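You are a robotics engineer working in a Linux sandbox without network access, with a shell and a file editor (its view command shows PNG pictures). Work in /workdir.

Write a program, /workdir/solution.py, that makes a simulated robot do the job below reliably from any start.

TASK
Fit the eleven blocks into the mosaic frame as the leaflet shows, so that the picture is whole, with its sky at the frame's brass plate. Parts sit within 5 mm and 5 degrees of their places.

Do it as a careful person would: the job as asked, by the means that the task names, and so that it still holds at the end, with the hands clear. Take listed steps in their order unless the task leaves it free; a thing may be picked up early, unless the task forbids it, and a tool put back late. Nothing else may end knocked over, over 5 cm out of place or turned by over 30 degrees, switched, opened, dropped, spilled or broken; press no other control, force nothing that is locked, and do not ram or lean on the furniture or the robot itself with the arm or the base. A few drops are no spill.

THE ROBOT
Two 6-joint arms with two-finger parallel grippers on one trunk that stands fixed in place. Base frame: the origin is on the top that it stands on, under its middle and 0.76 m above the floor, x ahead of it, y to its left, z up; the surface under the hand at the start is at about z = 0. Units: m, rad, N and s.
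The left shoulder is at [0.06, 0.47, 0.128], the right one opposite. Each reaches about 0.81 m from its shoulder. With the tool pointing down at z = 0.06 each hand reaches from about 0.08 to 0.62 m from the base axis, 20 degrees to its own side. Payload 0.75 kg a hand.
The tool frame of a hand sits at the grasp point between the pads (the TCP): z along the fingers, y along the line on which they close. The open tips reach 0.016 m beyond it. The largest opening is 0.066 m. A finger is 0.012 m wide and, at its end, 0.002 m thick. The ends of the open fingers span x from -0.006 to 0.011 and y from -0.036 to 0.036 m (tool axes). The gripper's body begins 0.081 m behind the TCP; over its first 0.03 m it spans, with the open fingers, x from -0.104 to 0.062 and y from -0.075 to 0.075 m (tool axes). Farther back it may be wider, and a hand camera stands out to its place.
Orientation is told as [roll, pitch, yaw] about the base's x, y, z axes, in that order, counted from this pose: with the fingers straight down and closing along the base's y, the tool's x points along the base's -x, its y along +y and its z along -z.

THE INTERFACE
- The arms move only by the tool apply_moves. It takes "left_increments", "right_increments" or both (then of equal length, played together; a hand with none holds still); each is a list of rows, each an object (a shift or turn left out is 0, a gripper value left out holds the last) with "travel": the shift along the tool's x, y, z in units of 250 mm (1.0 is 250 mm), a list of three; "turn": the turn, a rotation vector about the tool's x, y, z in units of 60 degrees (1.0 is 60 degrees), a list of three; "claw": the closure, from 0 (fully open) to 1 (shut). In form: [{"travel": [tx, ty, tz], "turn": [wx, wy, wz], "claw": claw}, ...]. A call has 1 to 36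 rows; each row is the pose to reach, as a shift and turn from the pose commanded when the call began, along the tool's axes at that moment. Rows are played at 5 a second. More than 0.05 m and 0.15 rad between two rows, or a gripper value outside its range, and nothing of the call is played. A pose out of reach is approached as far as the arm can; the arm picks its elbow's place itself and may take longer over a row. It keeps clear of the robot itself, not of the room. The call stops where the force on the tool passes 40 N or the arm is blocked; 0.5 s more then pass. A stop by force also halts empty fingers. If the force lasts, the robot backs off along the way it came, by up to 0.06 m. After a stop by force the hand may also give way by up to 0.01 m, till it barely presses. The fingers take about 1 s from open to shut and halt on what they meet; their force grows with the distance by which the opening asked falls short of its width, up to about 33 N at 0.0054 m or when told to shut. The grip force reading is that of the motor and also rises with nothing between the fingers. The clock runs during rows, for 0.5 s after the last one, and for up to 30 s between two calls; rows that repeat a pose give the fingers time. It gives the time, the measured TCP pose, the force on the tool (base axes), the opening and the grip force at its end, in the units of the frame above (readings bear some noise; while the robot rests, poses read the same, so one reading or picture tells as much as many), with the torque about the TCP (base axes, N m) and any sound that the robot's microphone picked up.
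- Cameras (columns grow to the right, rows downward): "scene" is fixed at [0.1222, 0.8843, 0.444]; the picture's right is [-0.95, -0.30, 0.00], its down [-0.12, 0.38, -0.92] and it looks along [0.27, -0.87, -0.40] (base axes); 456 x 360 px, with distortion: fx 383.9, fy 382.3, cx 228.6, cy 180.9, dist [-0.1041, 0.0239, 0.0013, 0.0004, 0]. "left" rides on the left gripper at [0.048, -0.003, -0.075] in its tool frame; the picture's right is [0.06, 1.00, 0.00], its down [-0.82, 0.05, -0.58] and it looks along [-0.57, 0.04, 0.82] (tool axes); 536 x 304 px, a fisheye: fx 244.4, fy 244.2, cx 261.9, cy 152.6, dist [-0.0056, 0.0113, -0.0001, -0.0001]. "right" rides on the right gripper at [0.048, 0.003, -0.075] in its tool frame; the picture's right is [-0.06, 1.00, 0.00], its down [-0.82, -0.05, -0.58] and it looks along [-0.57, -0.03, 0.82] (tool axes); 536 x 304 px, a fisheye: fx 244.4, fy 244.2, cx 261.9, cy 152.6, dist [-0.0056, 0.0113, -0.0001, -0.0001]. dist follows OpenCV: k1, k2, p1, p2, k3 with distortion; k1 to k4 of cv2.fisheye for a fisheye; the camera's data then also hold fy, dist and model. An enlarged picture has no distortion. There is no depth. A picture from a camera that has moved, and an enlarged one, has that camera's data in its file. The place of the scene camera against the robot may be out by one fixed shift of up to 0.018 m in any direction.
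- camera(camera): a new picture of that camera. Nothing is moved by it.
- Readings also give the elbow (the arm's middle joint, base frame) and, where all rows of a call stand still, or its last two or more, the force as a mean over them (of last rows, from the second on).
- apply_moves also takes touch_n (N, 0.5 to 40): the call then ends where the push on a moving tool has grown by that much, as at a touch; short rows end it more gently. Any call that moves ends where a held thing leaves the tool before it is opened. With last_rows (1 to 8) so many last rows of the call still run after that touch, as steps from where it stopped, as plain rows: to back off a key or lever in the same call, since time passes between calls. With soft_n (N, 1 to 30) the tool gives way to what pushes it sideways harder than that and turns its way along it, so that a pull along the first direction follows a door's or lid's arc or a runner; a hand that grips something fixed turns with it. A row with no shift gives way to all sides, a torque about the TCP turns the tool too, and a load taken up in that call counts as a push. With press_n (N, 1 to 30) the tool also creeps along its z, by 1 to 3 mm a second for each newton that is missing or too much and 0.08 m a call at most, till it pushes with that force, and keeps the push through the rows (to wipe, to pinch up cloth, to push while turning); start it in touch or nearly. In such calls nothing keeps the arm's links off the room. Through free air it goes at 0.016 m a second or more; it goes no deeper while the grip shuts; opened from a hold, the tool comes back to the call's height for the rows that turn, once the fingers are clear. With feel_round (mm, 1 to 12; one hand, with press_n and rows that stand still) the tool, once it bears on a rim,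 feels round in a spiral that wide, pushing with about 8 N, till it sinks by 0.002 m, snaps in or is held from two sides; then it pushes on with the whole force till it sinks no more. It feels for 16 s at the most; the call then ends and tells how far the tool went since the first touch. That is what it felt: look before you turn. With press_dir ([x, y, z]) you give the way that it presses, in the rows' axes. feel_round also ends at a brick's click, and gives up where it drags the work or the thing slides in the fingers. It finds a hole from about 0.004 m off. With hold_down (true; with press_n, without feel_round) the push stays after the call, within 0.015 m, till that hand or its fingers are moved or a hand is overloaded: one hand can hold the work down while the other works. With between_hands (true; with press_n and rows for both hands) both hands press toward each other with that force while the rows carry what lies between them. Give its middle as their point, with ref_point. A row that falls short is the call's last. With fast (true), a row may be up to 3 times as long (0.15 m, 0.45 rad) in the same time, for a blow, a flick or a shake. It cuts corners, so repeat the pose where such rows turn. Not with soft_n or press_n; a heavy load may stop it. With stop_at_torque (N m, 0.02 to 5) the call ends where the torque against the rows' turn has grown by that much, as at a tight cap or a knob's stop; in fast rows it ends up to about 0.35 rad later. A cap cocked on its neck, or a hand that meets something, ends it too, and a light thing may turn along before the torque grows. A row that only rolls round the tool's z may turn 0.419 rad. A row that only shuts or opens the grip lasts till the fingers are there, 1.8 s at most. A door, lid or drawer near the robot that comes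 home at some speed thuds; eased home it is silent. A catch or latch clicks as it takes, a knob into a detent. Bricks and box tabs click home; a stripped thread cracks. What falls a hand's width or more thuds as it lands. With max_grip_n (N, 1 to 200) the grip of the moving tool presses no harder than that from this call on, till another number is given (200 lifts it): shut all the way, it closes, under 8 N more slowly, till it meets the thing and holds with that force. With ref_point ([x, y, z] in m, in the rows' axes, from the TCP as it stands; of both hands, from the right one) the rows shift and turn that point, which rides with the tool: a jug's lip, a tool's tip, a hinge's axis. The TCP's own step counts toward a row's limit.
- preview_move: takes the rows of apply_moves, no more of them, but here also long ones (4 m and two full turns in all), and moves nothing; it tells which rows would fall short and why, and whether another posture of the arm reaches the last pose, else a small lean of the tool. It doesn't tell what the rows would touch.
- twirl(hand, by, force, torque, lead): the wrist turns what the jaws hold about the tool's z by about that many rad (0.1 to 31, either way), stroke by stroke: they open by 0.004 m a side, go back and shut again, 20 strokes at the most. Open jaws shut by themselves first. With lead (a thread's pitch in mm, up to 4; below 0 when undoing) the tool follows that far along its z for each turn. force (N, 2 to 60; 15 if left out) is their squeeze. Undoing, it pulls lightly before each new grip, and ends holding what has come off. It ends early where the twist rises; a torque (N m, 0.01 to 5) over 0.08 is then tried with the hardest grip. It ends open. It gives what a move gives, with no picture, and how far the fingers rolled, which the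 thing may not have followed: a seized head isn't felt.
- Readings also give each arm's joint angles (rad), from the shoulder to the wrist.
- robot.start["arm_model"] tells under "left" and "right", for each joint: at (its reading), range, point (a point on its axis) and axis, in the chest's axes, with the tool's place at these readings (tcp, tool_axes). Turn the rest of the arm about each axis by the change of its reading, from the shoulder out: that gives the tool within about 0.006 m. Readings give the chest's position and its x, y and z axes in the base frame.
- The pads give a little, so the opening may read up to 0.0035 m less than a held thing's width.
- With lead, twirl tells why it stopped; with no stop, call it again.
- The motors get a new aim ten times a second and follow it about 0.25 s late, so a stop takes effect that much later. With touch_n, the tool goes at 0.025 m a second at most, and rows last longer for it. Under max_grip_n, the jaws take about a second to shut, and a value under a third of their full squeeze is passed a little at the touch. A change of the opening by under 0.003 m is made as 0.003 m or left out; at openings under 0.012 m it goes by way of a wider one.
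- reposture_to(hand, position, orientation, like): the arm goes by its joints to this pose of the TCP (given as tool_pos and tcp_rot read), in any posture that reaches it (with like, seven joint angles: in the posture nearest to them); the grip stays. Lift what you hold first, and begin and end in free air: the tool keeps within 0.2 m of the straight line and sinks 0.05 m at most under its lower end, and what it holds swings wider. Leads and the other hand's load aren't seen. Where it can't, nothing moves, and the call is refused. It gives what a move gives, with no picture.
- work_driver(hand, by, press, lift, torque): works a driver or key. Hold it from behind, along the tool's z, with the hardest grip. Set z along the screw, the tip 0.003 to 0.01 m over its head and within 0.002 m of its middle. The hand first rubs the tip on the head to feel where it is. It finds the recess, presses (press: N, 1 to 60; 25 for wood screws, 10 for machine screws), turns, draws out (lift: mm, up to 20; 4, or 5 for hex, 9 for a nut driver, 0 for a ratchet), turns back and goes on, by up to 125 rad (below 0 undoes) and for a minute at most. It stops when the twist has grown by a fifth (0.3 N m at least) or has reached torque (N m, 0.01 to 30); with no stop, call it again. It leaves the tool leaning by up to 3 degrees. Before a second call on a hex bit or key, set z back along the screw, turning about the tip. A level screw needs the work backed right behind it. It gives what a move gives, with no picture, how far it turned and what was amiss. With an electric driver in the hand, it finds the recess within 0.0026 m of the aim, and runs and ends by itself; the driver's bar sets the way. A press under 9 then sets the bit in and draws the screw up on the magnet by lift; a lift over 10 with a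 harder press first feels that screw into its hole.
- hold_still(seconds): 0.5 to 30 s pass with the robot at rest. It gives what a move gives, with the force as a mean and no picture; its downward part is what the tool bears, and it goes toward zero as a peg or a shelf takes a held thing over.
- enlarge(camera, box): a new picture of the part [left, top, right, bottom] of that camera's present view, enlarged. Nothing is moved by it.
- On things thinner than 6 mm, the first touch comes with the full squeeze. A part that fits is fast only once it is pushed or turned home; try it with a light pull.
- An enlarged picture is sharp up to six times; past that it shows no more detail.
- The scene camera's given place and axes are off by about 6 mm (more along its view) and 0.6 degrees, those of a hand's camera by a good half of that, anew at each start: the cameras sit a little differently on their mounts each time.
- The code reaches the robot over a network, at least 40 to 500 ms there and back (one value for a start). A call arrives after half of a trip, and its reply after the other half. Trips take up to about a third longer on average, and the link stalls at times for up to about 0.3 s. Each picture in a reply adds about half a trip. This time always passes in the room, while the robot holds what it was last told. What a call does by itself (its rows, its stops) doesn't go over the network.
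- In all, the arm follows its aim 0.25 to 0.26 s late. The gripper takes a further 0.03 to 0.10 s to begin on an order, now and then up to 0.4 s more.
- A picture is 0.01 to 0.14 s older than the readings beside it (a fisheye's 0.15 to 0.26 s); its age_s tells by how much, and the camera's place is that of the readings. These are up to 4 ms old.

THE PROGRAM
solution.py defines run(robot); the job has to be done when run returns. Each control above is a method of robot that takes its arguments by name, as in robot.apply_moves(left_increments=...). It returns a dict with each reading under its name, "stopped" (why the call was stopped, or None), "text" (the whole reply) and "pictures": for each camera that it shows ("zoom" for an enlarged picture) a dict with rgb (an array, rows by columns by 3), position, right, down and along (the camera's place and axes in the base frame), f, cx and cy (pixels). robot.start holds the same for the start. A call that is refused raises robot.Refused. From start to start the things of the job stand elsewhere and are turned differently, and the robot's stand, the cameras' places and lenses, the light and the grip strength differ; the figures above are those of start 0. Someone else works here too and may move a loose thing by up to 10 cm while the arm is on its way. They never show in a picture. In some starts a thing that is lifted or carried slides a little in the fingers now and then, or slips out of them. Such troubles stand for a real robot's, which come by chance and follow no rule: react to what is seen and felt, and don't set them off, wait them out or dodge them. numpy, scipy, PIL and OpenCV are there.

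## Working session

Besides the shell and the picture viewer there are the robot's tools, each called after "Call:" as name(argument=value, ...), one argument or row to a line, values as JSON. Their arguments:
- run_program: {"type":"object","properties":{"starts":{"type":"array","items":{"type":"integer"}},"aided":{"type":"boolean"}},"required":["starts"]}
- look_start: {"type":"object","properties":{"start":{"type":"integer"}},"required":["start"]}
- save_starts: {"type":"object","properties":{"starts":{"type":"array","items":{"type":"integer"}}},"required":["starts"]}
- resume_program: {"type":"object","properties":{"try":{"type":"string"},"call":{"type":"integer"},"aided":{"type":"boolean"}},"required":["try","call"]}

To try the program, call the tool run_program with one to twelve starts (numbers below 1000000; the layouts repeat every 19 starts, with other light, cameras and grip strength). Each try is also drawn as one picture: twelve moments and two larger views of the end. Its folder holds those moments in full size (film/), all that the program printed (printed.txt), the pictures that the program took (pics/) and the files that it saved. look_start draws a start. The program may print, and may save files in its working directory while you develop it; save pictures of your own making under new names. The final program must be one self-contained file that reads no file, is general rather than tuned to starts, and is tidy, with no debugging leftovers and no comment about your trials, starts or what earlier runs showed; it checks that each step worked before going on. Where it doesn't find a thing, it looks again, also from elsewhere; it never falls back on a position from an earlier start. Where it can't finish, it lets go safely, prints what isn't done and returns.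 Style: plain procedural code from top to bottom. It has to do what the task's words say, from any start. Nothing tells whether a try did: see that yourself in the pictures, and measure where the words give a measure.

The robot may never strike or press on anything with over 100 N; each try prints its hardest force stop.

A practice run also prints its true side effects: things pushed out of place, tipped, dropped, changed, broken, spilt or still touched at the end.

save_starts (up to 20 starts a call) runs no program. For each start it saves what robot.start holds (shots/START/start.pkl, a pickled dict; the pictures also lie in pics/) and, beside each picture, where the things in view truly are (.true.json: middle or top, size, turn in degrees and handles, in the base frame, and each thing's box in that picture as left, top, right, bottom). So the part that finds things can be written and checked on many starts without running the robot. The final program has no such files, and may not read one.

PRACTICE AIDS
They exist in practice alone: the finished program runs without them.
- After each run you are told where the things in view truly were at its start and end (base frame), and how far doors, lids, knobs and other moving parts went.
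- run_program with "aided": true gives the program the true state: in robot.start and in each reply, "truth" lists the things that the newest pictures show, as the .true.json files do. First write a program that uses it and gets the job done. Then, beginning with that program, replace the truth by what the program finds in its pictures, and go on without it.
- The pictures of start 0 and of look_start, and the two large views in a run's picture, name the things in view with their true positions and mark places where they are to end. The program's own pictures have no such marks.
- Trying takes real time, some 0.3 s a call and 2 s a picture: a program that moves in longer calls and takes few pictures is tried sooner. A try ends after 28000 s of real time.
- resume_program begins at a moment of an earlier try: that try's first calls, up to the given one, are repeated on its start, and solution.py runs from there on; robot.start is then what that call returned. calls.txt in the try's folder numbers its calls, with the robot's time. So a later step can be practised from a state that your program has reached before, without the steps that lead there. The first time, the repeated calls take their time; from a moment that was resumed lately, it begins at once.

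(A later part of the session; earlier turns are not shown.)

```bash
cd /workdir; cat build.sh; wc -l src/*.py; ls dev | tr '\n' ' '
```

```text
#!/bin/bash
# build.sh [final]: joins src/ into solution.py
cd /workdir
python - "$1" <<'PY'
import glob,sys,re
final=sys.argv[1]=='final'
parts=[open(f).read().rstrip('\n') for f in sorted(glob.glob('src/[a-z]_*.py'))]
text='\n\n\n'.join(parts)+'\n'
if final:
    text=''.join(l for l in text.splitlines(True) if not l.rstrip().endswith('#D'))
else:
    text+='\n\n'+open('src/0_debug.py').read()
open('solution.py','w').write(text)
compile(text,'solution.py','exec');print(len(text.splitlines()),'lines')
PY
    25 src/0_debug.py
   162 src/a_geometry.py
   196 src/b_models.py
   367 src/c_vision.py
   403 src/d_arm.py
   286 src/e_look.py
   349 src/f_plan.py
   409 src/g_task.py
  2197 total
```

```bash
cd /workdir; cat src/f_plan.py
```

```text
# ---------------------------------------------------------------- choosing a grip

DEPTH = 8.5 * MM
BITE = 6 * MM  # how far the higher finger of a skew grip reaches down
PLAY = 6 * MM  # how far the fingers open to let go
HOVER = 0.036


def spans(spots, x):
    """The stretches of cells that the line at x crosses, as their middles and lengths."""
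    ys = np.sort(spots[np.abs(spots[:, 0] - x) < CELL / 2, 1])
    runs = np.split(ys, np.nonzero(np.diff(ys) > 1.5 * CELL)[0] + 1)
    return {(round(run.mean(), 5), len(run)) for run in runs if len(run)}


def squared(tool):
    """The tool's pose in the block's axes once the pads have turned the block flat against them."""
    closing = tool[:3, 1]
    normal = np.trunc(closing / np.abs(closing).max())
    turn = np.cross(closing, normal) / np.sinc(np.arccos(min(closing @ normal, 1)) / np.pi)
    return nudged(tool @ pose(TIP), np.r_[0, 0, 0, turn]) @ pose(-TIP)


def new_grip(tip, turn, width, cost, spare=0.015, least=0.0017, aside=0, slack=0):
    """A grip, with the tool's pose in the block's axes before and after the fingers close.

    The open fingers, which may stand aside of the block's middle, need the least room; slack may be lacking at a pinch.
    """
    tool = pose(tip, turn) @ pose(-TIP)
    return SimpleNamespace(tool=tool @ pose([0, aside, 0]), closed=squared(tool), width=width, cost=cost,
                           opening=min(width + spare, WIDEST), least=least, slack=slack, draw=0)


def side_grips(key, pitches=(0, -15, 15, -28, 28, -40, 38)):
    """Ways to hold the block by two opposite sides; at a pitch over 90 degrees the hand comes from its back."""
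    result = []
    for quarter in range(4):
        turn = rot([0, 0, quarter * np.pi / 2])
        spots = CELLS[key] @ turn[:2, :2]
        for x in np.arange(spots[:, 0].min() - 0.007, spots[:, 0].max() + 0.008, 0.007):
            for y, count in sorted(spans(spots, x - 0.006) & spans(spots, x + 0.006)):
                for pitch in np.radians(pitches) if count < 3 else ():
                    slant, depth = np.arcsin(np.sin(pitch)), DEPTH - 0.004 * abs(np.arcsin(np.sin(pitch)))
                    cost = [20, 8] @ np.abs([x, y] - spots.mean(0)) + (3.5 if slant < 0 else 2.5) * slant ** 2
                    result.append(new_grip(turn @ [x, y, -depth if np.cos(pitch) > 0 else depth - THICK],
                                           turn @ rot([0, pitch, 0]) @ DOWN, count * CELL - 2 * INSET, cost))
    return result


def skews():
    """Attitudes in which the open fingers straddle one cell though turned and rolled off its sides.

    Each comes with the tips' depth and sideways shift, the opening and the two spots that the pads touch first.
    """
    edges = np.array([(side * (0.005 + taper * up), 0, -up) for side, taper in ((-1, 0.36), (1, 0.22))
                      for up in np.arange(0, 0.02, MM)])
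    for angles in np.radians(list(product((0, -15, 15, -25, 25, -35, 35), range(-18, 19, 3), (-45, -40, -25, 25, 38)))):
        turn = Rotation.from_euler("ZXY", angles).as_matrix() @ DOWN
        pad, closing = edges @ turn.T, turn[:, 1]
        bite = pad[pad[:, 2] < pad[:, 2].min() + BITE + MM]
        touches = bite[[bite[:, 1].argmin(), bite[:, 1].argmax()]]
        travels = ((CELL / 2 - INSET) * np.array([1, -1]) - touches[:, 1]) / closing[1]
        opening = np.ptp(travels) + 0.006 / closing[1]
        depth = BITE + pad[:, 2].min() + (travels * closing[2]).max()
        if opening < WIDEST and BITE + opening * abs(closing[2]) < THICK:
            yield (turn, depth, travels.mean(), opening, (touches + travels[:, None] * closing) * [1, 1, 0],
                   angles ** 2 @ [1, 3, 0.5])


def skew_grips(job, key):
    """Ways to take a narrow part of the block in a tight spot, where it has room to swing square with the pads."""
    place, scene, own = job.blocks[key], scenery(job, covers_of(job, key)), block_boxes(key, np.eye(4))
    solids, rim = np.vstack([scene.low, scene.tall]), at_height(walk(outline(key), 0.005)[0], -0.005)
    plains, result = [grip for grip in side_grips(key, [0]) if grip.width < CELL], []
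    for (turn, depth, aside, opening, touches, cost), plain in product(skews(), plains):
        base = plain.tool @ pose(TIP - [0, 0, DEPTH], DOWN)
        grip = new_grip(carry(base, [0, 0, -depth]), base[:3, :3] @ turn, plain.width, plain.cost + cost,
                        opening - plain.width, aside=aside, slack=0.004)
        swung = carry(place @ grip.tool @ inv(grip.closed), rim)
        if distances(carry(base, np.vstack([touches + [x, 0, -MM] for x in (-0.005, 0.005)])), own).max() < MM:
            grip.draw = next((draw for draw in (0.025, 0.012, 0) if distance(swung - [draw, 0, 0], solids) > 0.002), None)
            result += [] if grip.draw is None else [grip]
    return result


def face_grips(key, place):
    """Ways to hold a block that leans or stands by its print and its back; in the last, one finger wedges in."""
    result, uphill = [], place[2, :3] * [1, 1, 0] / np.sin(tilt_of(place))
    spots = at_height(SPOTS[key], -THICK / 2)
    for spot in spots[spots @ uphill > (spots @ uphill).max() - 0.02]:
        lever = np.linalg.norm(np.cross(spot - np.r_[CELLS[key].mean(0), -THICK / 2], uphill))
        tip = spot + (CELL / 2 - INSET - DEPTH) * uphill
        for across in (np.eye(3)[2], -np.eye(3)[2]):
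            for pitch in np.radians([0, -15, 15, -28, 28]):
                turn = np.c_[np.cross(uphill, across), across, -uphill] @ rot([0, pitch, 0])
                for roll, spare, least in [(roll, 0.015 + 0.01 * abs(roll), 0.0017) for roll in (0, -0.25, 0.25, -0.5, 0.5)
                                           ] + [(0.25, 0.008, -0.005)]:
                    result.append(new_grip(tip, turn @ rot([roll * across[2], 0, 0]), THICK,
                                           1 + 1000 * lever ** 2 + 3 * pitch ** 2 + 3 * abs(roll) + (least < 0), spare, least))
    return result


def grips(key, place):
    """Ways to hold the block as it lies."""
    tilt = tilt_of(place)
    return ((side_grips(key) if tilt < ASKEW else [])
            + (side_grips(key, (135, 225)) if tilt > np.pi - ASKEW else [])
            + (face_grips(key, place) if TILTED < tilt < np.pi - TILTED else []))


def is_upright(tool):
    """Whether a tool with this pose in the block's axes holds it by its sides, from above its print."""
    return abs(tool[2, 1]) < 0.5 and tool[2, 2] < 0


def release(key, place, tool):
    """Where a tool with this pose in the block's axes lets go of it to leave it at a level place.

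    Held by its faces, the block is stood aslant on an edge, so that it falls on its
    back. Held from its back, it is stood on a side, to be taken by its faces next.
    """
    if is_upright(tool):
        return place @ tool
    way = np.r_[max(standing_sides(key), key=lambda side: side @ tool[:2, 2]), 0]
    edge = max(at_height(outline(key), -THICK), key=lambda corner: corner @ way)
    angle, back = (0.79, 0) if abs(tool[2, 1]) > 0.5 else (np.pi / 2, 0.025)
    return place @ pose(edge - back * way, tipped(way, angle)) @ pose(-edge) @ tool


def strain(job, arm, scene, tools, extra, least, slack=0):
    """A cost for passing through these poses that grows near joint limits and obstacles; infinite if impossible."""
    postures = [posture(job, arm, tool) for tool in tools]
    if any(joints is None for joints in postures) or np.ptp(postures, axis=0).max() > 1:
        return np.inf
    cost = 0
    for joints in postures:
        body, fingers = room_for(job, arm, scene, joints, extra)
        if min(body, fingers - least) < -slack:
            return np.inf
        margin = margins(joints)
        cost = max(cost, 60 * max(0.012 - body, 0) + 150 * max(3 * least - fingers, 0)
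                   + 3 * max(0.35 - margin[2], 0) + 8 * max(0.1 - margin.min(), 0))
    return cost


def pick_cost(job, arm, scene, tool, grip, slack=0):
    tools = [tool @ pose([0, 0, -back]) for back in (0, 0.02, 0.05)] + [shifted(tool, [-grip.draw, 0, 0.025])]
    return strain(job, arm, scene, tools, finger_points(grip.opening), grip.least, grip.slack + slack)


def seat_cost(job, arm, scene, key, grip):
    """Fingers that must stop on a neighbour's top and let the block fall the last bit cost extra."""
    tool = job.mosaic @ home(key) @ grip.closed
    for rise in (0, 0.003, DEPTH + 0.003):
        tools = [shifted(tool, [0, 0, z]) for z in (rise, HOVER)]
        cost = strain(job, arm, scene, tools, finger_points(grip.width + PLAY + 0.003), 0.0003)
        if cost < np.inf:
            break
    return cost + 100 * rise


def can_seat(job, arm):
    """Whether the hand can bring its block home as it holds it now."""
    tool = job.mosaic @ home(arm.held) @ inv(arm.hold)
    postures = [posture(job, arm, shifted(tool, [0, 0, z])) for z in (0.005, HOVER)]
    return all(joints is not None and room_for(job, arm, scenery(job, job.blocks), joints, TIP[None])[0] > -0.004
               for joints in postures)


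def stages(job, key, scene, ends):
    """Free, level places on the board and on the table, those nearest to the given ones first."""
    places, corners = [], block_points(key)
    corners = corners[corners[:, 2] == 0]
    for x, y, yaw in np.mgrid[-0.24:0.07:0.03, -0.36:0.37:0.06, 0:6.28:np.pi / 6].reshape(3, -1).T:
        place = pose([x, y, THICK + BOARD_Z * (x > -0.12)], [0, 0, yaw])
        top = carry(place, corners)
        if (x < -0.12 or top[:, 0].min() > -0.12) and distance(top, np.vstack([scene.low, scene.tall])) > 0.0195:
            places.append(place)
    return sorted(places, key=lambda place: sum(np.linalg.norm(gap(end, place) * [1, 1, 1, 0, 0, 0.04]) for end in ends))


def can_carry(job, arm, scene, key, grip, goal):
    """Whether clear ways lead to the block and from there to over the tool's goal."""
    tool = job.blocks[key] @ grip.tool
    return bool(route(job, arm, scenery(job, job.blocks), tool_of(job, arm), tool @ pose([0, 0, -0.05]),
                      finger_points(WIDEST))
                and route(job, arm, scene, shifted(tool, [-grip.draw, 0, 0.025]), shifted(goal, [0, 0, HOVER]),
                          load_of(key, inv(grip.closed), grip.width)))


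def best_of_each_kind(options):
    """Of the possible options, the cheapest for each arm and each attitude of the hand, cheapest first."""
    kinds = {}
    for cost, arm, grip in sorted(options, key=lambda option: option[0]):
        if cost < np.inf:
            kinds.setdefault((arm.name, *grip.tool[:3, :3].round(2).ravel()), (cost, arm, grip))
    return list(kinds.values())


def cheapest(job, scene, key, place, options):
    """The option that costs least when the block is to be let go or gripped at this place as well."""
    best = (np.inf, None, None)
    for cost, arm, grip in options:
        if cost < best[0]:
            cost += pick_cost(job, arm, scene, release(key, place, grip.closed), grip)
            best = min(best, (cost, arm, grip), key=lambda option: option[0])
    return best


def plan(job, key, choice):
    """The arm, the grip and, if the block must be put down and taken anew on its way, the place for that."""
    place, everything, rest = job.blocks[key], scenery(job, job.blocks), scenery(job, covers_of(job, key))
    takes, seats, plans = [], [], []
    for grip in choice:
        for arm in job.arms:
            failures = sum(other == key and np.abs(tool - grip.tool).max() < 0.1 for other, tool in job.tried)
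            taking = grip.cost + pick_cost(job, arm, everything, place @ grip.tool, grip) + 0.6 * failures
            takes.append((taking, arm, grip))
            if taking < np.inf and is_upright(grip.tool) and not grip.slack:
                plans.append((taking + seat_cost(job, arm, rest, key, grip), arm, grip, None))
    seats = [(grip.cost + seat_cost(job, arm, rest, key, grip), arm, grip)
             for grip in side_grips(key) for arm in job.arms]
    takes, seats = best_of_each_kind(takes), best_of_each_kind(seats)
    plans = [option for option in plans if option[0] < np.inf]
    if takes and seats and all(option[0] > takes[0][0] + seats[0][0] + 1.5 for option in plans):
        staged = []
        for stage in stages(job, key, rest, [place, job.mosaic @ home(key)]):
            there = scenery(job, dict(job.blocks, **{key: stage}))
            onward = cheapest(job, there, key, stage, seats)[0]
            cost, arm, grip = cheapest(job, rest, key, stage, takes if onward < np.inf else [])
            staged += [(cost + onward + 1.5, arm, grip, stage)] if arm else []
            if len(staged) > 30:
                break
        plans += staged
    for cost, arm, grip, stage in sorted(plans, key=lambda option: round(option[0], 1))[:25]:
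        goal = release(key, job.mosaic @ home(key) if stage is None else stage, grip.closed)
        if can_carry(job, arm, rest, key, grip, goal):
            say(job, "plan", key, arm.name, "cost", round(cost, 2), "at", mm(carry(grip.tool, TIP)), "width", round(grip.width, 3), "yaw", round(np.degrees(yaw_of(grip.tool @ pose(turn=DOWN)))), "pitch", round(np.degrees(np.arcsin(grip.tool[2, 0]))), "closing", grip.tool[:3, 1].round(2), "open", mm(grip.opening), "draw", grip.draw, "room", mm(room_for(job, arm, everything, posture(job, arm, place @ grip.tool), finger_points(grip.opening))), "stage", None if stage is None else mm(gap(np.eye(4), stage)))  #D
            return arm, grip, stage
    return None


# ---------------------------------------------------------------- choosing a stroke

def trace(job, key, move):
    """The postures along a stroke's path, as far as the hand has room, and the shift that they make.

    The pads hold the better the steeper and the harder they bear, so the hand straightens up and presses as it goes.
    """
    arm, scene, postures, made, lean = move.arm, scenery(job, covers_of(job, key)), [], np.zeros(3), move.lean
    corners = [np.zeros(3), *move.path]
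    shifts = [shift for a, b in zip(corners, corners[1:]) for shift in np.linspace(a, b, int(np.linalg.norm(b - a) / 0.002) + 2)]
    for count, shift in enumerate(shifts):
        press = min(0.006 + 0.0015 * count, 0.013)
        for less, needed in ((0.03 * np.sign(lean) * (abs(lean) > 0.3 and count > 0), 0.004), (0, -0.004)):
            tool = shifted(move.tool @ pose(move.contact, [0, lean - less - move.lean, 0]) @ pose(-move.contact), shift)
            touching, pressing = posture(job, arm, tool), posture(job, arm, shifted(tool, [0, 0, -press]))
            if (touching is not None and pressing is not None
                    and (room_for(job, arm, scene, touching, finger_points(0)) > np.array([needed, -0.004])).all()):
                postures, made, lean = postures + [pressing], shift, lean - less
                break
        else:
            break
    return (postures, made) if np.linalg.norm(made) >= min(move.least, np.linalg.norm(corners[-1])) else (None, None)


def stroke(job, key, spots, path, least=0.02):
    """How the closed fingertips can lie on one of these spots of the block's top and draw it along a path, or None.

    The hand must have room to go at least the given length of it. Only the pads
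    hold by friction, so it leans only about the line on which the fingers close.
    """
    place, scene, fingers, options = job.blocks[key], scenery(job, covers_of(job, key)), finger_points(0), []
    beginning = path[0] * min(1, 0.02 / np.linalg.norm(path[0]))
    for lean, toward in [(sign * lean, toward) for lean in (0, 12, 20, 28, 34, 40, 45, 50, 55) for sign in (1, -1)
                         for toward in range(0, 360, 10) if lean or sign > 0]:
        turn = Rotation.from_euler("yz", [lean, toward], degrees=True).as_matrix() @ DOWN
        contact = TIP - [0.005 * np.sign(np.round(turn[:, 0] @ place[:3, 2], 1)), 0, 0]
        top_in_view = turn @ [0.32, 0, -0.95] @ place[:3, 2] > 0.45
        for rank, spot in enumerate(spots if top_in_view else ()):
            tool = pose(carry(place, [*spot, 0]), turn) @ pose(-contact)
            tools = [tool, tool @ pose([0, 0, -0.05]), shifted(tool, [0, 0, 0.01]), shifted(tool, beginning)]
            for arm in job.arms:
                cost = abs(lean) / 40 + 0.1 * rank
                if all(cost < option.cost + 0.3 for option in options):
                    cost += strain(job, arm, scene, tools, fingers, -0.0012)
                    if cost < np.inf and posture(job, arm, shifted(tool, [0, 0, -0.013])) is not None:
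                        options.append(SimpleNamespace(cost=cost, arm=arm, tool=tool, spot=np.r_[spot, 0], path=path,
                                                       least=least, contact=contact, lean=np.radians(lean)))
    for move in sorted(options, key=lambda option: option.cost)[:20]:
        if trace(job, key, move)[0] and route(job, move.arm, scenery(job, job.blocks), tool_of(job, move.arm),
                                              move.tool @ pose([0, 0, -0.05]), finger_points(WIDEST)):
            say(job, "stroke", key, move.arm.name, "cost", round(move.cost, 2), "spot", mm(move.spot), "shift", mm(path), "axis", move.tool[:3, 2].round(2), "x", move.tool[:3, 0].round(2))  #D
            return move
    return None


def can_grip(job, key, place, others, most):
    """Whether the block can be gripped by its sides at this place, among these others, at a cost under most."""
    scene = scenery(job, dict(others, **{key: place}))
    return any(pick_cost(job, arm, scene, place @ grip.tool, grip) < most
               for grip in sorted(side_grips(key), key=lambda grip: grip.cost) for arm in job.arms)


def draw_along(job, key, way, shift):
    """A stroke that shifts the block, or None.

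    A tilted block is first pressed flat, from near its upper edge, and then has to go well away from where it fell.
    """
    place, spots, ahead = job.blocks[key], SPOTS[key][:5], way @ job.blocks[key][:3, :2]
    if tilt_of(place) < TILTED:
        return stroke(job, key, [*spots - 0.004 * ahead, *spots], [shift])
    uphill = place[2, :2] / np.sin(tilt_of(place))
    spots = spots[(spots - spots[0]) @ ahead < 0.012] + 0.006 * uphill
    flatten = np.r_[0.012 * place[:2, :2] @ uphill, shift[2] - 0.006 * np.sin(tilt_of(place))]
    return stroke(job, key, spots, [flatten, flatten + shift * [1, 1, 0]], 0.05)


def way_out(job, key):
    """A stroke along the shortest free way that takes the block to where it can be gripped, or None."""
    place = job.blocks[key]
    if tilt_of(place) > ASKEW:
        return None
    rim = carry(levelled(place), at_height(walk(outline(key), 0.005)[0], -0.012))
    angles = np.arctan2(-place[1, 3] / 4, -0.04 - place[0, 3]) + 0.4 * np.array([0, 1, -1, 2, -2, 3, -3, 4, -4, 6, -6, 8])
    ways = at_height(np.c_[np.cos(angles), np.sin(angles)], 0)
    tilted = tilt_of(place) > TILTED
    if tilted:  # drawn straight up its slope, it would roll over
        ways = ways[np.abs(ways @ place[:3, 2]) < 0.8 * np.sin(tilt_of(place))]
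    for others in (covers_of(job, key), {other: job.blocks[other] for other in job.seated}):
        scene = scenery(job, others)
        solids = np.vstack([scene.low, scene.tall])
        least = min(distance(rim, solids), 0.002) - 0.001
        for length in (0.06,) if tilted else (0.035, 0.055, 0.08, 0.11):
            for way in ways:
                if all(distance(rim + part * way, solids) > least for part in np.linspace(0, length, 11)):
                    goal = resting(job, key, levelled(shifted(place, length * way), place[2, 3] + 0.006))
                    useful = tilted or can_grip(job, key, goal, others, 0.6)
                    move = useful and draw_along(job, key, way, gap(place, goal)[:3])
                    if move:
                        return move
    return None


def resting(job, key, place):
    """The place lowered till the block meets something."""
    points, solids = block_points(key), scenery(job, covers_of(job, key)).low
    drop = next((z for z in np.arange(0, 0.3, MM) if distance(carry(place, points) - [0, 0, z], solids) < -0.0015), 0)
    return shifted(place, [0, 0, -max(drop - 0.002, 0)])
```

```bash
cd /workdir; cat src/g_task.py
```

```text
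# ---------------------------------------------------------------- handling the blocks

# Where each block is pushed once it is in, east and north of its place in millimetres. That lies
# beyond what it then touches, so the blocks close up and those to come have all the room there is.
SNUG = {"S": (-4, 4), "h": (-5, 4), "m": (-6, 4), "c": (-7, -2), "T": (-4, -2), "k": (4, 4),
        "P": (5, 5), "N": (-5, 5), "Z": (0, 5), "L": (2, 5), "B": (-4, 4)}
# The blocks that go in between two others, with the one to their west and the one to their east.
BETWEEN = {"P": "mk", "N": "Tm", "Z": "NP"}


def pick(job, arm, key, grip):
    """Close in on the block, looking twice on the way, take it and lift it."""
    job.tried.append((key, grip.tool))
    make_way(job, arm)
    go(job, arm, job.blocks[key] @ grip.tool @ pose([0, 0, -0.05]), grip.opening)
    for back, reach in ((DEPTH + 0.007, 0.012), (0, 0.003)):
        moved = sight_block(job, arm, key, reach)
        scene, tool = scenery(job, job.blocks), job.blocks[key] @ grip.tool
        if moved > reach + 0.002 or pick_cost(job, arm, scene, tool, grip, 0.0012) == np.inf:
            raise Setback("the %s block lies differently than was thought" % NAMES[key])
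        if back:
            straight(job, arm, tool @ pose([0, 0, -back]))
    leeway = np.clip(distance(carry(tool, finger_points(grip.opening)), scene.low) / 3, 0.0008, 0.0015)
    settle(job, arm, tool @ pose([0, 0, -DEPTH - 0.004]), TIP, leeway, 3)
    inch(job, arm, tool @ pose([0, 0, -0.004]), TIP, leeway)
    settle(job, arm, tool, TIP, leeway)
    say(job, "  at grip", mm(gap(tool @ pose(TIP), tool_of(job, arm) @ pose(TIP))))  #D
    if miss(job, arm, tool, TIP)[1] > 0.0047 - grip.least:
        raise Setback("the fingers did not get down beside the %s block" % NAMES[key])
    hold = inv(squared(inv(job.blocks[key]) @ tool_of(job, arm)))
    hold[1, 3] -= carry(hold @ grip.closed, TIP)[1]
    if grip.draw:
        set_fingers(job, arm, 0, 3)
        say(job, "  soft", arm.width, job.off(key, tool_of(job, arm) @ hold)); take_view(job, arm); say(job, "  ", job.off(key, tool_of(job, arm) @ hold))  #D
        tool = shifted(tool, [-grip.draw, 0, 0])
        straight(job, arm, tool, 0.005)
        job.blocks[key] = tool @ hold
        take_view(job, arm); say(job, "  drawn", arm.width, job.off(key, tool_of(job, arm) @ hold))  #D
    set_fingers(job, arm, 0)
    if abs(arm.width - grip.width + 0.0015) > 0.004:
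        say(job, "  width", arm.width)  #D
        set_fingers(job, arm, grip.opening)
        raise Setback("the fingers missed the %s block" % NAMES[key])
    arm.held, arm.hold = key, hold
    del job.blocks[key]
    straight(job, arm, shifted(tool, [0, 0, 0.025]))
    sight_load(job, arm)
    job.tried.pop()


def withdraw(job, arm, key, reach):
    """Lift the hand off the block and see where the block has come to lie."""
    above = shifted(tool_of(job, arm), [0, 0, 0.025])
    inch(job, arm, shifted(above, [0, 0, -0.013]), TIP, 0.001)
    straight(job, arm, above, rest=0)
    back = above @ pose([0, 0, -0.02])
    clear = strain(job, arm, scenery(job, job.blocks), [back], finger_points(WIDEST), 0.002) < np.inf
    straight(job, arm, back if clear else above, opening=WIDEST, rest=5 if arm.width < EMPTY else 3)
    sight_block(job, arm, key, reach)


def let_go(job, arm):
    """Stop pushing, open the fingers a little and withdraw."""
    key = arm.held
    job.blocks[key], arm.held = resting(job, key, tool_of(job, arm) @ arm.hold), None
    arm.way = np.zeros(6)
    play(job, arm, [arm.joints - lag(arm, arm.joints, arm.way)] * 3, min(arm.width + PLAY + 0.002, WIDEST))
    withdraw(job, arm, key, 0.006)


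def drag(job, key, move):
    """Press the closed fingertips lightly on the block's top and draw it along."""
    arm, before = move.arm, carry(job.blocks[key], move.spot)
    make_way(job, arm)
    go(job, arm, move.tool @ pose([0, 0, -0.05]), WIDEST)
    moved = sight_block(job, arm, key, 0.012)
    tool = move.tool = shifted(move.tool, carry(job.blocks[key], move.spot) - before)
    postures, made = trace(job, key, move)
    if moved > 0.014 or not postures:
        raise Setback("the %s block lies differently than was thought" % NAMES[key])
    set_fingers(job, arm, 0)
    straight(job, arm, shifted(tool, [0, 0, 0.008]))
    settle(job, arm, shifted(tool, [0, 0, 0.005]), TIP, 0.0015, 2)
    follow(job, arm, np.linspace(arm.joints, postures[0], 4)[1:])
    say(job, "  pressed", mm(gap(tool @ pose(TIP), tool_of(job, arm) @ pose(TIP))), job.reply[arm.name + "_wrist_force"])  #D
    follow(job, arm, postures[1:])
    say(job, "  dragged", mm(made), mm(gap(tool @ pose(TIP), tool_of(job, arm) @ pose(TIP))), job.reply[arm.name + "_wrist_force"])  #D
    if np.linalg.norm(made) > 0.02:
        job.blocks[key] = shifted(job.blocks[key], made)
    withdraw(job, arm, key, 0.012)


def foot_of(arm):
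    return carry(arm.hold, [0, 0, -THICK])


def let_fall(job, arm):
    """Open the fingers and draw them away behind the block, which is then to be looked for."""
    key, tool = arm.held, tool_of(job, arm)
    place = tool @ arm.hold
    take_view(job, arm); say(job, "  before", mm(carry(place, block_points(key))[:, 2].min()), job.off(key, place))  #D
    job.lost[key], arm.held = place[:3, 3], None
    set_fingers(job, arm, min(arm.width + 0.012, WIDEST))
    take_view(job, arm); say(job, "  opened", job.off(key, place))  #D
    straight(job, arm, shifted(tool, [*-0.03 * place[:2, 2], 0.008]))
    take_view(job, arm); say(job, "  drawn", job.off(key, place))  #D
    straight(job, arm, shifted(tool_of(job, arm), [0, 0, 0.025]))


def set_down(job, arm, tool):
    """Put the held block down where it is when the tool has this pose."""
    place = tool @ arm.hold
    go(job, arm, shifted(tool, [0, 0, HOVER]))
    sight_load(job, arm)
    straight(job, arm, shifted(place, [0, 0, 0.007]) @ inv(arm.hold))
    sink(job, arm, place @ inv(arm.hold), foot_of(arm), 0.004, 0)
    if is_upright(inv(arm.hold)):
        let_go(job, arm)
    else:
        let_fall(job, arm)


def put_aside(job, arm):
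    """Set the held block down on the nearest free place, else where it is."""
    key, tool, scene = arm.held, tool_of(job, arm), scenery(job, job.blocks)
    grip, load = new_grip(TIP, np.eye(3), arm.width, 0), load_of(key, arm.hold, arm.width)
    for stage in stages(job, key, scene, [tool @ arm.hold]):
        goal = release(key, stage, inv(arm.hold))
        if pick_cost(job, arm, scene, goal, grip) < 0.5 and route(job, arm, scene, tool, shifted(goal, [0, 0, HOVER]), load):
            break
    else:
        goal = resting(job, key, tool @ arm.hold) @ inv(arm.hold)
    set_down(job, arm, goal)


# ---------------------------------------------------------------- fitting a block

def near_home(job, key, east, north, up, yaw=0):
    """The block's pose in the room when it is this far from its place."""
    return job.mosaic @ home(key) @ pose([east, north, up], [0, 0, yaw])


def offset(job, key):
    """How far the block lies from its place: east, north, up and turns about these."""
    return gap(home(key), inv(job.mosaic) @ job.blocks[key])


def inward_of(key):
    """The way, east and north, that leads the block away from the rims that it lies against."""
    rows, columns = np.nonzero(TILING == key)
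    return np.array([int(0 in columns) - int(6 in columns), int(5 in rows) - int(0 in rows)])


def entry(job, key):
    """East, north and yaw at which the block best passes between its neighbours, its room there and the tightest way."""
    solids = np.vstack([boxes(GROUND)] + [block_boxes(other, job.blocks[other]) for other in job.seated])
    points = at_height(np.vstack([outline(key), walk(outline(key), 0.003)[0]]), -THICK / 2)
    liked = np.r_[3.5 * inward_of(key), 0]

    def room(shift):
        return distances(carry(near_home(job, key, *shift[:2] * MM, 0, shift[2] / 50), points), solids) / MM

    best = minimize(lambda shift: np.exp(-room(shift) / 0.7).sum() + 0.03 * ((shift - liked) ** 2 * [1, 1, 4]).sum(),
                    np.zeros(3), method="Powell").x
    tightest = min(np.eye(3)[:2], key=lambda way: max(room(best + 1.5 * way).min(), room(best - 1.5 * way).min()))
    return best * [MM, MM, 1 / 50], room(best).min() * MM, tightest


def sight_both(job, arm):
    """Look at the held block and the frame; gives the height of the block's highest corner over the floor."""
    view = sight_load(job, arm)
    if view is None:
        raise Setback("the %s block is not seen in the hand" % NAMES[arm.held])
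    job.frame_seen = sight_frame(job, arm, view)
    if not job.frame_seen: say(job, "SETBACK", "(frame not seen)")  #D
    say(job, "   NOW", mm(gap(home(arm.held) @ pose([0, 0, -THICK]), inv(job.mosaic) @ tool_of(job, arm) @ arm.hold @ pose([0, 0, -THICK]))), "off", job.off(arm.held, tool_of(job, arm) @ arm.hold))  #D
    return carry(tool_of(job, arm) @ arm.hold, at_height(outline(arm.held), -THICK))[:, 2].max() - FLOOR_Z


def pass_neighbours(job, arm, attempt):
    """Lower the held block's foot between the blocks that lie in the frame; gives east, north and yaw."""
    key = arm.held
    for height in (0.005, None):
        sight_both(job, arm)
        if height and not job.frame_seen and attempt == 0:
            trace_frame(job)
            raise Setback("the frame is not where it was")
        shift, room, tightest = entry(job, key)
        leeway = np.clip(room / 2, 0.0007, 0.002)
        say(job, "  entry", mm(shift), "room", mm(room), tightest)  #D
        shift[:2] += 0.0007 * (attempt > 1) * np.array([np.cos(2.4 * attempt), np.sin(2.4 * attempt)])
        tool = near_home(job, key, *shift[:2], THICK, shift[2]) @ inv(arm.hold)
        if height:
            settle(job, arm, raised(arm, tool, height), foot_of(arm), max(leeway, 0.001))
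    if not sink(job, arm, tool, foot_of(arm), leeway, 0.005):
        say(job, "  rub")  #D
        rub = [near_home(job, key, *(shift + tightest * size * MM)[:2], THICK - 0.005, shift[2]) @ inv(arm.hold)
               for size in (0, 2.5, -2.5, 3.5, -3.5, 0)]
        follow(job, arm, line(job, arm, rub, 0.002) or [arm.joints])
    if sight_both(job, arm) > THICK - 0.0015 and room < 0.01:
        raise Setback("the %s block caught on a neighbour" % NAMES[key])
    return shift


def pass_rim(job, arm, attempt, east, north, yaw):
    """Push the held block clear of the rim, which is lower, and take it down as far as the fingers can go."""
    key, inward = arm.held, inward_of(arm.held)
    east, north = np.where(inward, np.maximum((2.5 + min(attempt, 3) / 2) * MM, inward * [east, north]) * inward, [east, north])
    tool = near_home(job, key, east, north, RIM_Z - FLOOR_Z, 0 if inward.any() else yaw) @ inv(arm.hold)
    fingers, scene = carry(inv(arm.hold), finger_points(arm.width + PLAY + 0.003)), scenery(job, job.blocks)
    rise = next((z for z in np.arange(0.002, 0.012, 0.0005)
                 if distance(carry(near_home(job, key, 0, 0, z), fingers), scene.low) > 0), 0.012)
    say(job, "  rise", mm(rise))  #D
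    sink(job, arm, tool, foot_of(arm), 0.0015, RIM_Z - FLOOR_Z - rise)
    if sight_both(job, arm) > max(rise + 0.004, 0.008):
        raise Setback("the %s block caught on the rim" % NAMES[key])
    return rise


def insert(job, arm):
    key = arm.held
    attempt, job.attempts[key] = job.attempts[key], job.attempts[key] + 1
    go(job, arm, near_home(job, key, 0, 0, HOVER) @ inv(arm.hold))
    rise = pass_rim(job, arm, attempt, *pass_neighbours(job, arm, attempt))
    settle(job, arm, near_home(job, key, *np.array(SNUG[key]) * MM, rise) @ inv(arm.hold), foot_of(arm), 0.0015, 3)
    let_go(job, arm)


def make_room(job, key):
    """If the two blocks that this one goes between lie close, draw one of them aside; tells whether it did."""
    if key not in BETWEEN or job.shoves[key] > job.attempts[key] // 2 + 1:
        return False
    cells = [CELLS[other][np.argmin(np.linalg.norm(CELLS[other] + gap(home(key), home(other))[:2], axis=1))]
             for other in BETWEEN[key]]
    west, east = (offset(job, other)[0] - offset(job, other)[5] * cell[1] for other, cell in zip(BETWEEN[key], cells))
    say(job, "  between", mm(west), mm(east))  #D
    if east - west > 0.0015:
        return False
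    job.shoves[key] += 1
    which = int(east + west < 0)
    shift = job.mosaic[:3, 0] * ((0.008 - east) if which else (-0.008 - west))
    move = stroke(job, BETWEEN[key][which], [cells[which]], [shift])
    if move:
        drag(job, BETWEEN[key][which], move)
    return bool(move)


def is_seated(job, key):
    off, top = offset(job, key), carry(job.blocks[key], at_height(outline(key), 0))[:, 2].max()
    if np.hypot(*off[:2]) < 0.05 and key not in job.seated: say(job, "SEAT", key, mm(off), mm(top - SEAT_Z))  #D
    return is_nearly_seated(job, key) and np.hypot(*off[:2]) < 0.007 and abs(off[5]) < 0.08 and top < SEAT_Z + 0.0035


def is_nearly_seated(job, key):
    off = offset(job, key)
    return np.hypot(*off[:2]) < 0.014 and abs(off[5]) < 0.2 and off[2] < 0.013 and tilt_of(job.blocks[key]) < ASKEW


def press_home(job, key):
    """A stroke that presses on the block where it stands highest and draws it to its place, or None."""
    spots = sorted(SPOTS[key], key=lambda spot: -round(carry(job.blocks[key], [*spot, 0])[2] / 0.004))
    shift = np.r_[0.004 * inward_of(key) - offset(job, key)[:2], -max(offset(job, key)[2], 0) / 2]
    return stroke(job, key, spots[:3], [job.mosaic[:3, :3] @ shift])


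# ---------------------------------------------------------------- the job

def take_on(job, key, arm, grip, stage):
    """Carry out a plan: take the block and put it down on its way, or fit it."""
    pick(job, arm, key, grip)
    if stage is not None:
        set_down(job, arm, release(key, stage, inv(arm.hold)))
    elif can_seat(job, arm):
        insert(job, arm)


def carry_on(job, arm, key):
    """Go on with the block that a hand still holds: try again to fit it, or put it down to take it anew."""
    if sight_load(job, arm) and arm.held == key and job.attempts[key] % 4 < 3 and can_seat(job, arm):
        insert(job, arm)
    else:
        job.attempts[arm.held] += 1
        put_aside(job, arm)


def move_on(job, key):
    """Fit a loose block, or do what has to come first: make room for it, draw it along or put it somewhere handier."""
    nearly = is_nearly_seated(job, key)
    if not nearly and make_room(job, key):
        return
    job.presses[key] += nearly
    steps = None if nearly and job.presses[key] % 3 else plan(job, key, grips(key, job.blocks[key]))
    if not steps and not nearly:
        look_closer(job, key)
        steps = plan(job, key, grips(key, job.blocks[key])) or plan(job, key, skew_grips(job, key))
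    if steps:
        take_on(job, key, *steps)
        return
    move = press_home(job, key) if nearly else way_out(job, key)
    if move is None:
        forget(job, key)
        raise Setback("the %s block can be neither gripped nor drawn" % NAMES[key])
    drag(job, key, move)


def waiting(job):
    return [key for key in NAMES if key not in job.seated]


def advance(job, key):
    """Take the block that is due one step on; tells whether it is due no longer."""
    for arm in job.arms:
        if arm.held:
            carry_on(job, arm, key)
            return False
    if not search(job, [key], job.lost.get(key)):
        raise Setback("the %s block was not found" % NAMES[key])
    if is_nearly_seated(job, key) and not is_seated(job, key):
        inspect(job, [key])
    if key in job.blocks and is_seated(job, key):
        job.seated.append(key)
    elif key in job.blocks and waiting(job)[0] == key:
        move_on(job, key)
    return waiting(job)[:1] != [key]


def check_whole(job):
    """Look over the finished picture, one half with each hand; only blocks that lie flat in place stay seated."""
    keys = sorted(job.seated, key=lambda key: job.blocks[key][1, 3])
    for half in (keys[:6], keys[6:]):
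        half = [key for key in half if key in job.blocks]
        inspect(job, half)
        job.seated += [key for key in half if key in job.blocks and is_seated(job, key)]
    return not waiting(job)


def stand_by(job):
    """Bring both hands to their own sides, where their moves begin."""
    for arm in job.arms:
        reposture(job, arm, parked(arm))
    return True


def clear_hand(job, arm):
    if arm.held:
        put_aside(job, arm)
    park(job, arm)
    return True


def recover(job):
    """After a setback, get the hands clear and note a block that has left them."""
    for arm in job.arms:
        tool = tool_of(job, arm)
        back_off(job, arm)
        if arm.held and arm.width < EMPTY:
            job.lost[arm.held], arm.held = (tool @ arm.hold)[:3, 3], None


def persist(job, tries, step, *subject):
    """Repeat a step till it tells that it is done, recovering from whatever goes wrong; tells whether it got done."""
    for _ in range(tries):
        try:
            if job.shaken:
                recover(job)
            job.shaken = False
            if step(job, *subject):
                return True
        except Exception as trouble:
            say(job, "SETBACK", trouble if isinstance(trouble, Setback) else __import__("traceback").format_exc())  #D
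            job.shaken, job.trouble = True, str(trouble)
    return False


def assemble(job):
    """Do the job; tells whether the picture was seen to be whole."""
    if not persist(job, 2, stand_by):
        return False
    for arm in job.arms:
        if not persist(job, 3, calibrate, arm):
            return False
    persist(job, 2, search, list(NAMES))
    for _ in range(4 * len(NAMES)):
        if not waiting(job):
            if persist(job, 1, check_whole):
                return True
        elif not persist(job, 16, advance, waiting(job)[0]):
            return False
    return False


def run(robot):
    job = SimpleNamespace(
        robot=robot, arms=[new_arm(robot.start, "left", 1), new_arm(robot.start, "right", -1)],
        room=pose([0.33, -0.04, 0]), mosaic=np.eye(4), frame_seen=False,
        doubt=np.diag([0.1, 0.1, 0.001, 0.001, 0.001, 0.02] + ([0.04] * 5 + [0.06]) * 2) ** 2,
        blocks={}, seated=[], lost={}, tried=[], attempts=Counter(), shoves=Counter(), presses=Counter(),
        shaken=False, trouble="none")
    debug(job)  #D
    whole = assemble(job)
    for arm in job.arms:
        if not persist(job, 3, clear_hand, arm):
            print("Not done: the %s hand is not clear." % arm.name)
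    if whole:
        print("The picture is whole.")
    else:
        print("Not done: the picture was not seen whole. Blocks not in place: %s. Last trouble: %s."
              % (", ".join(NAMES[key] for key in waiting(job)) or "none", job.trouble))
    say(job, "END", "".join(job.seated), worst(job)); pickle.dump(job.log, open("log.pkl", "wb"))  #D
```

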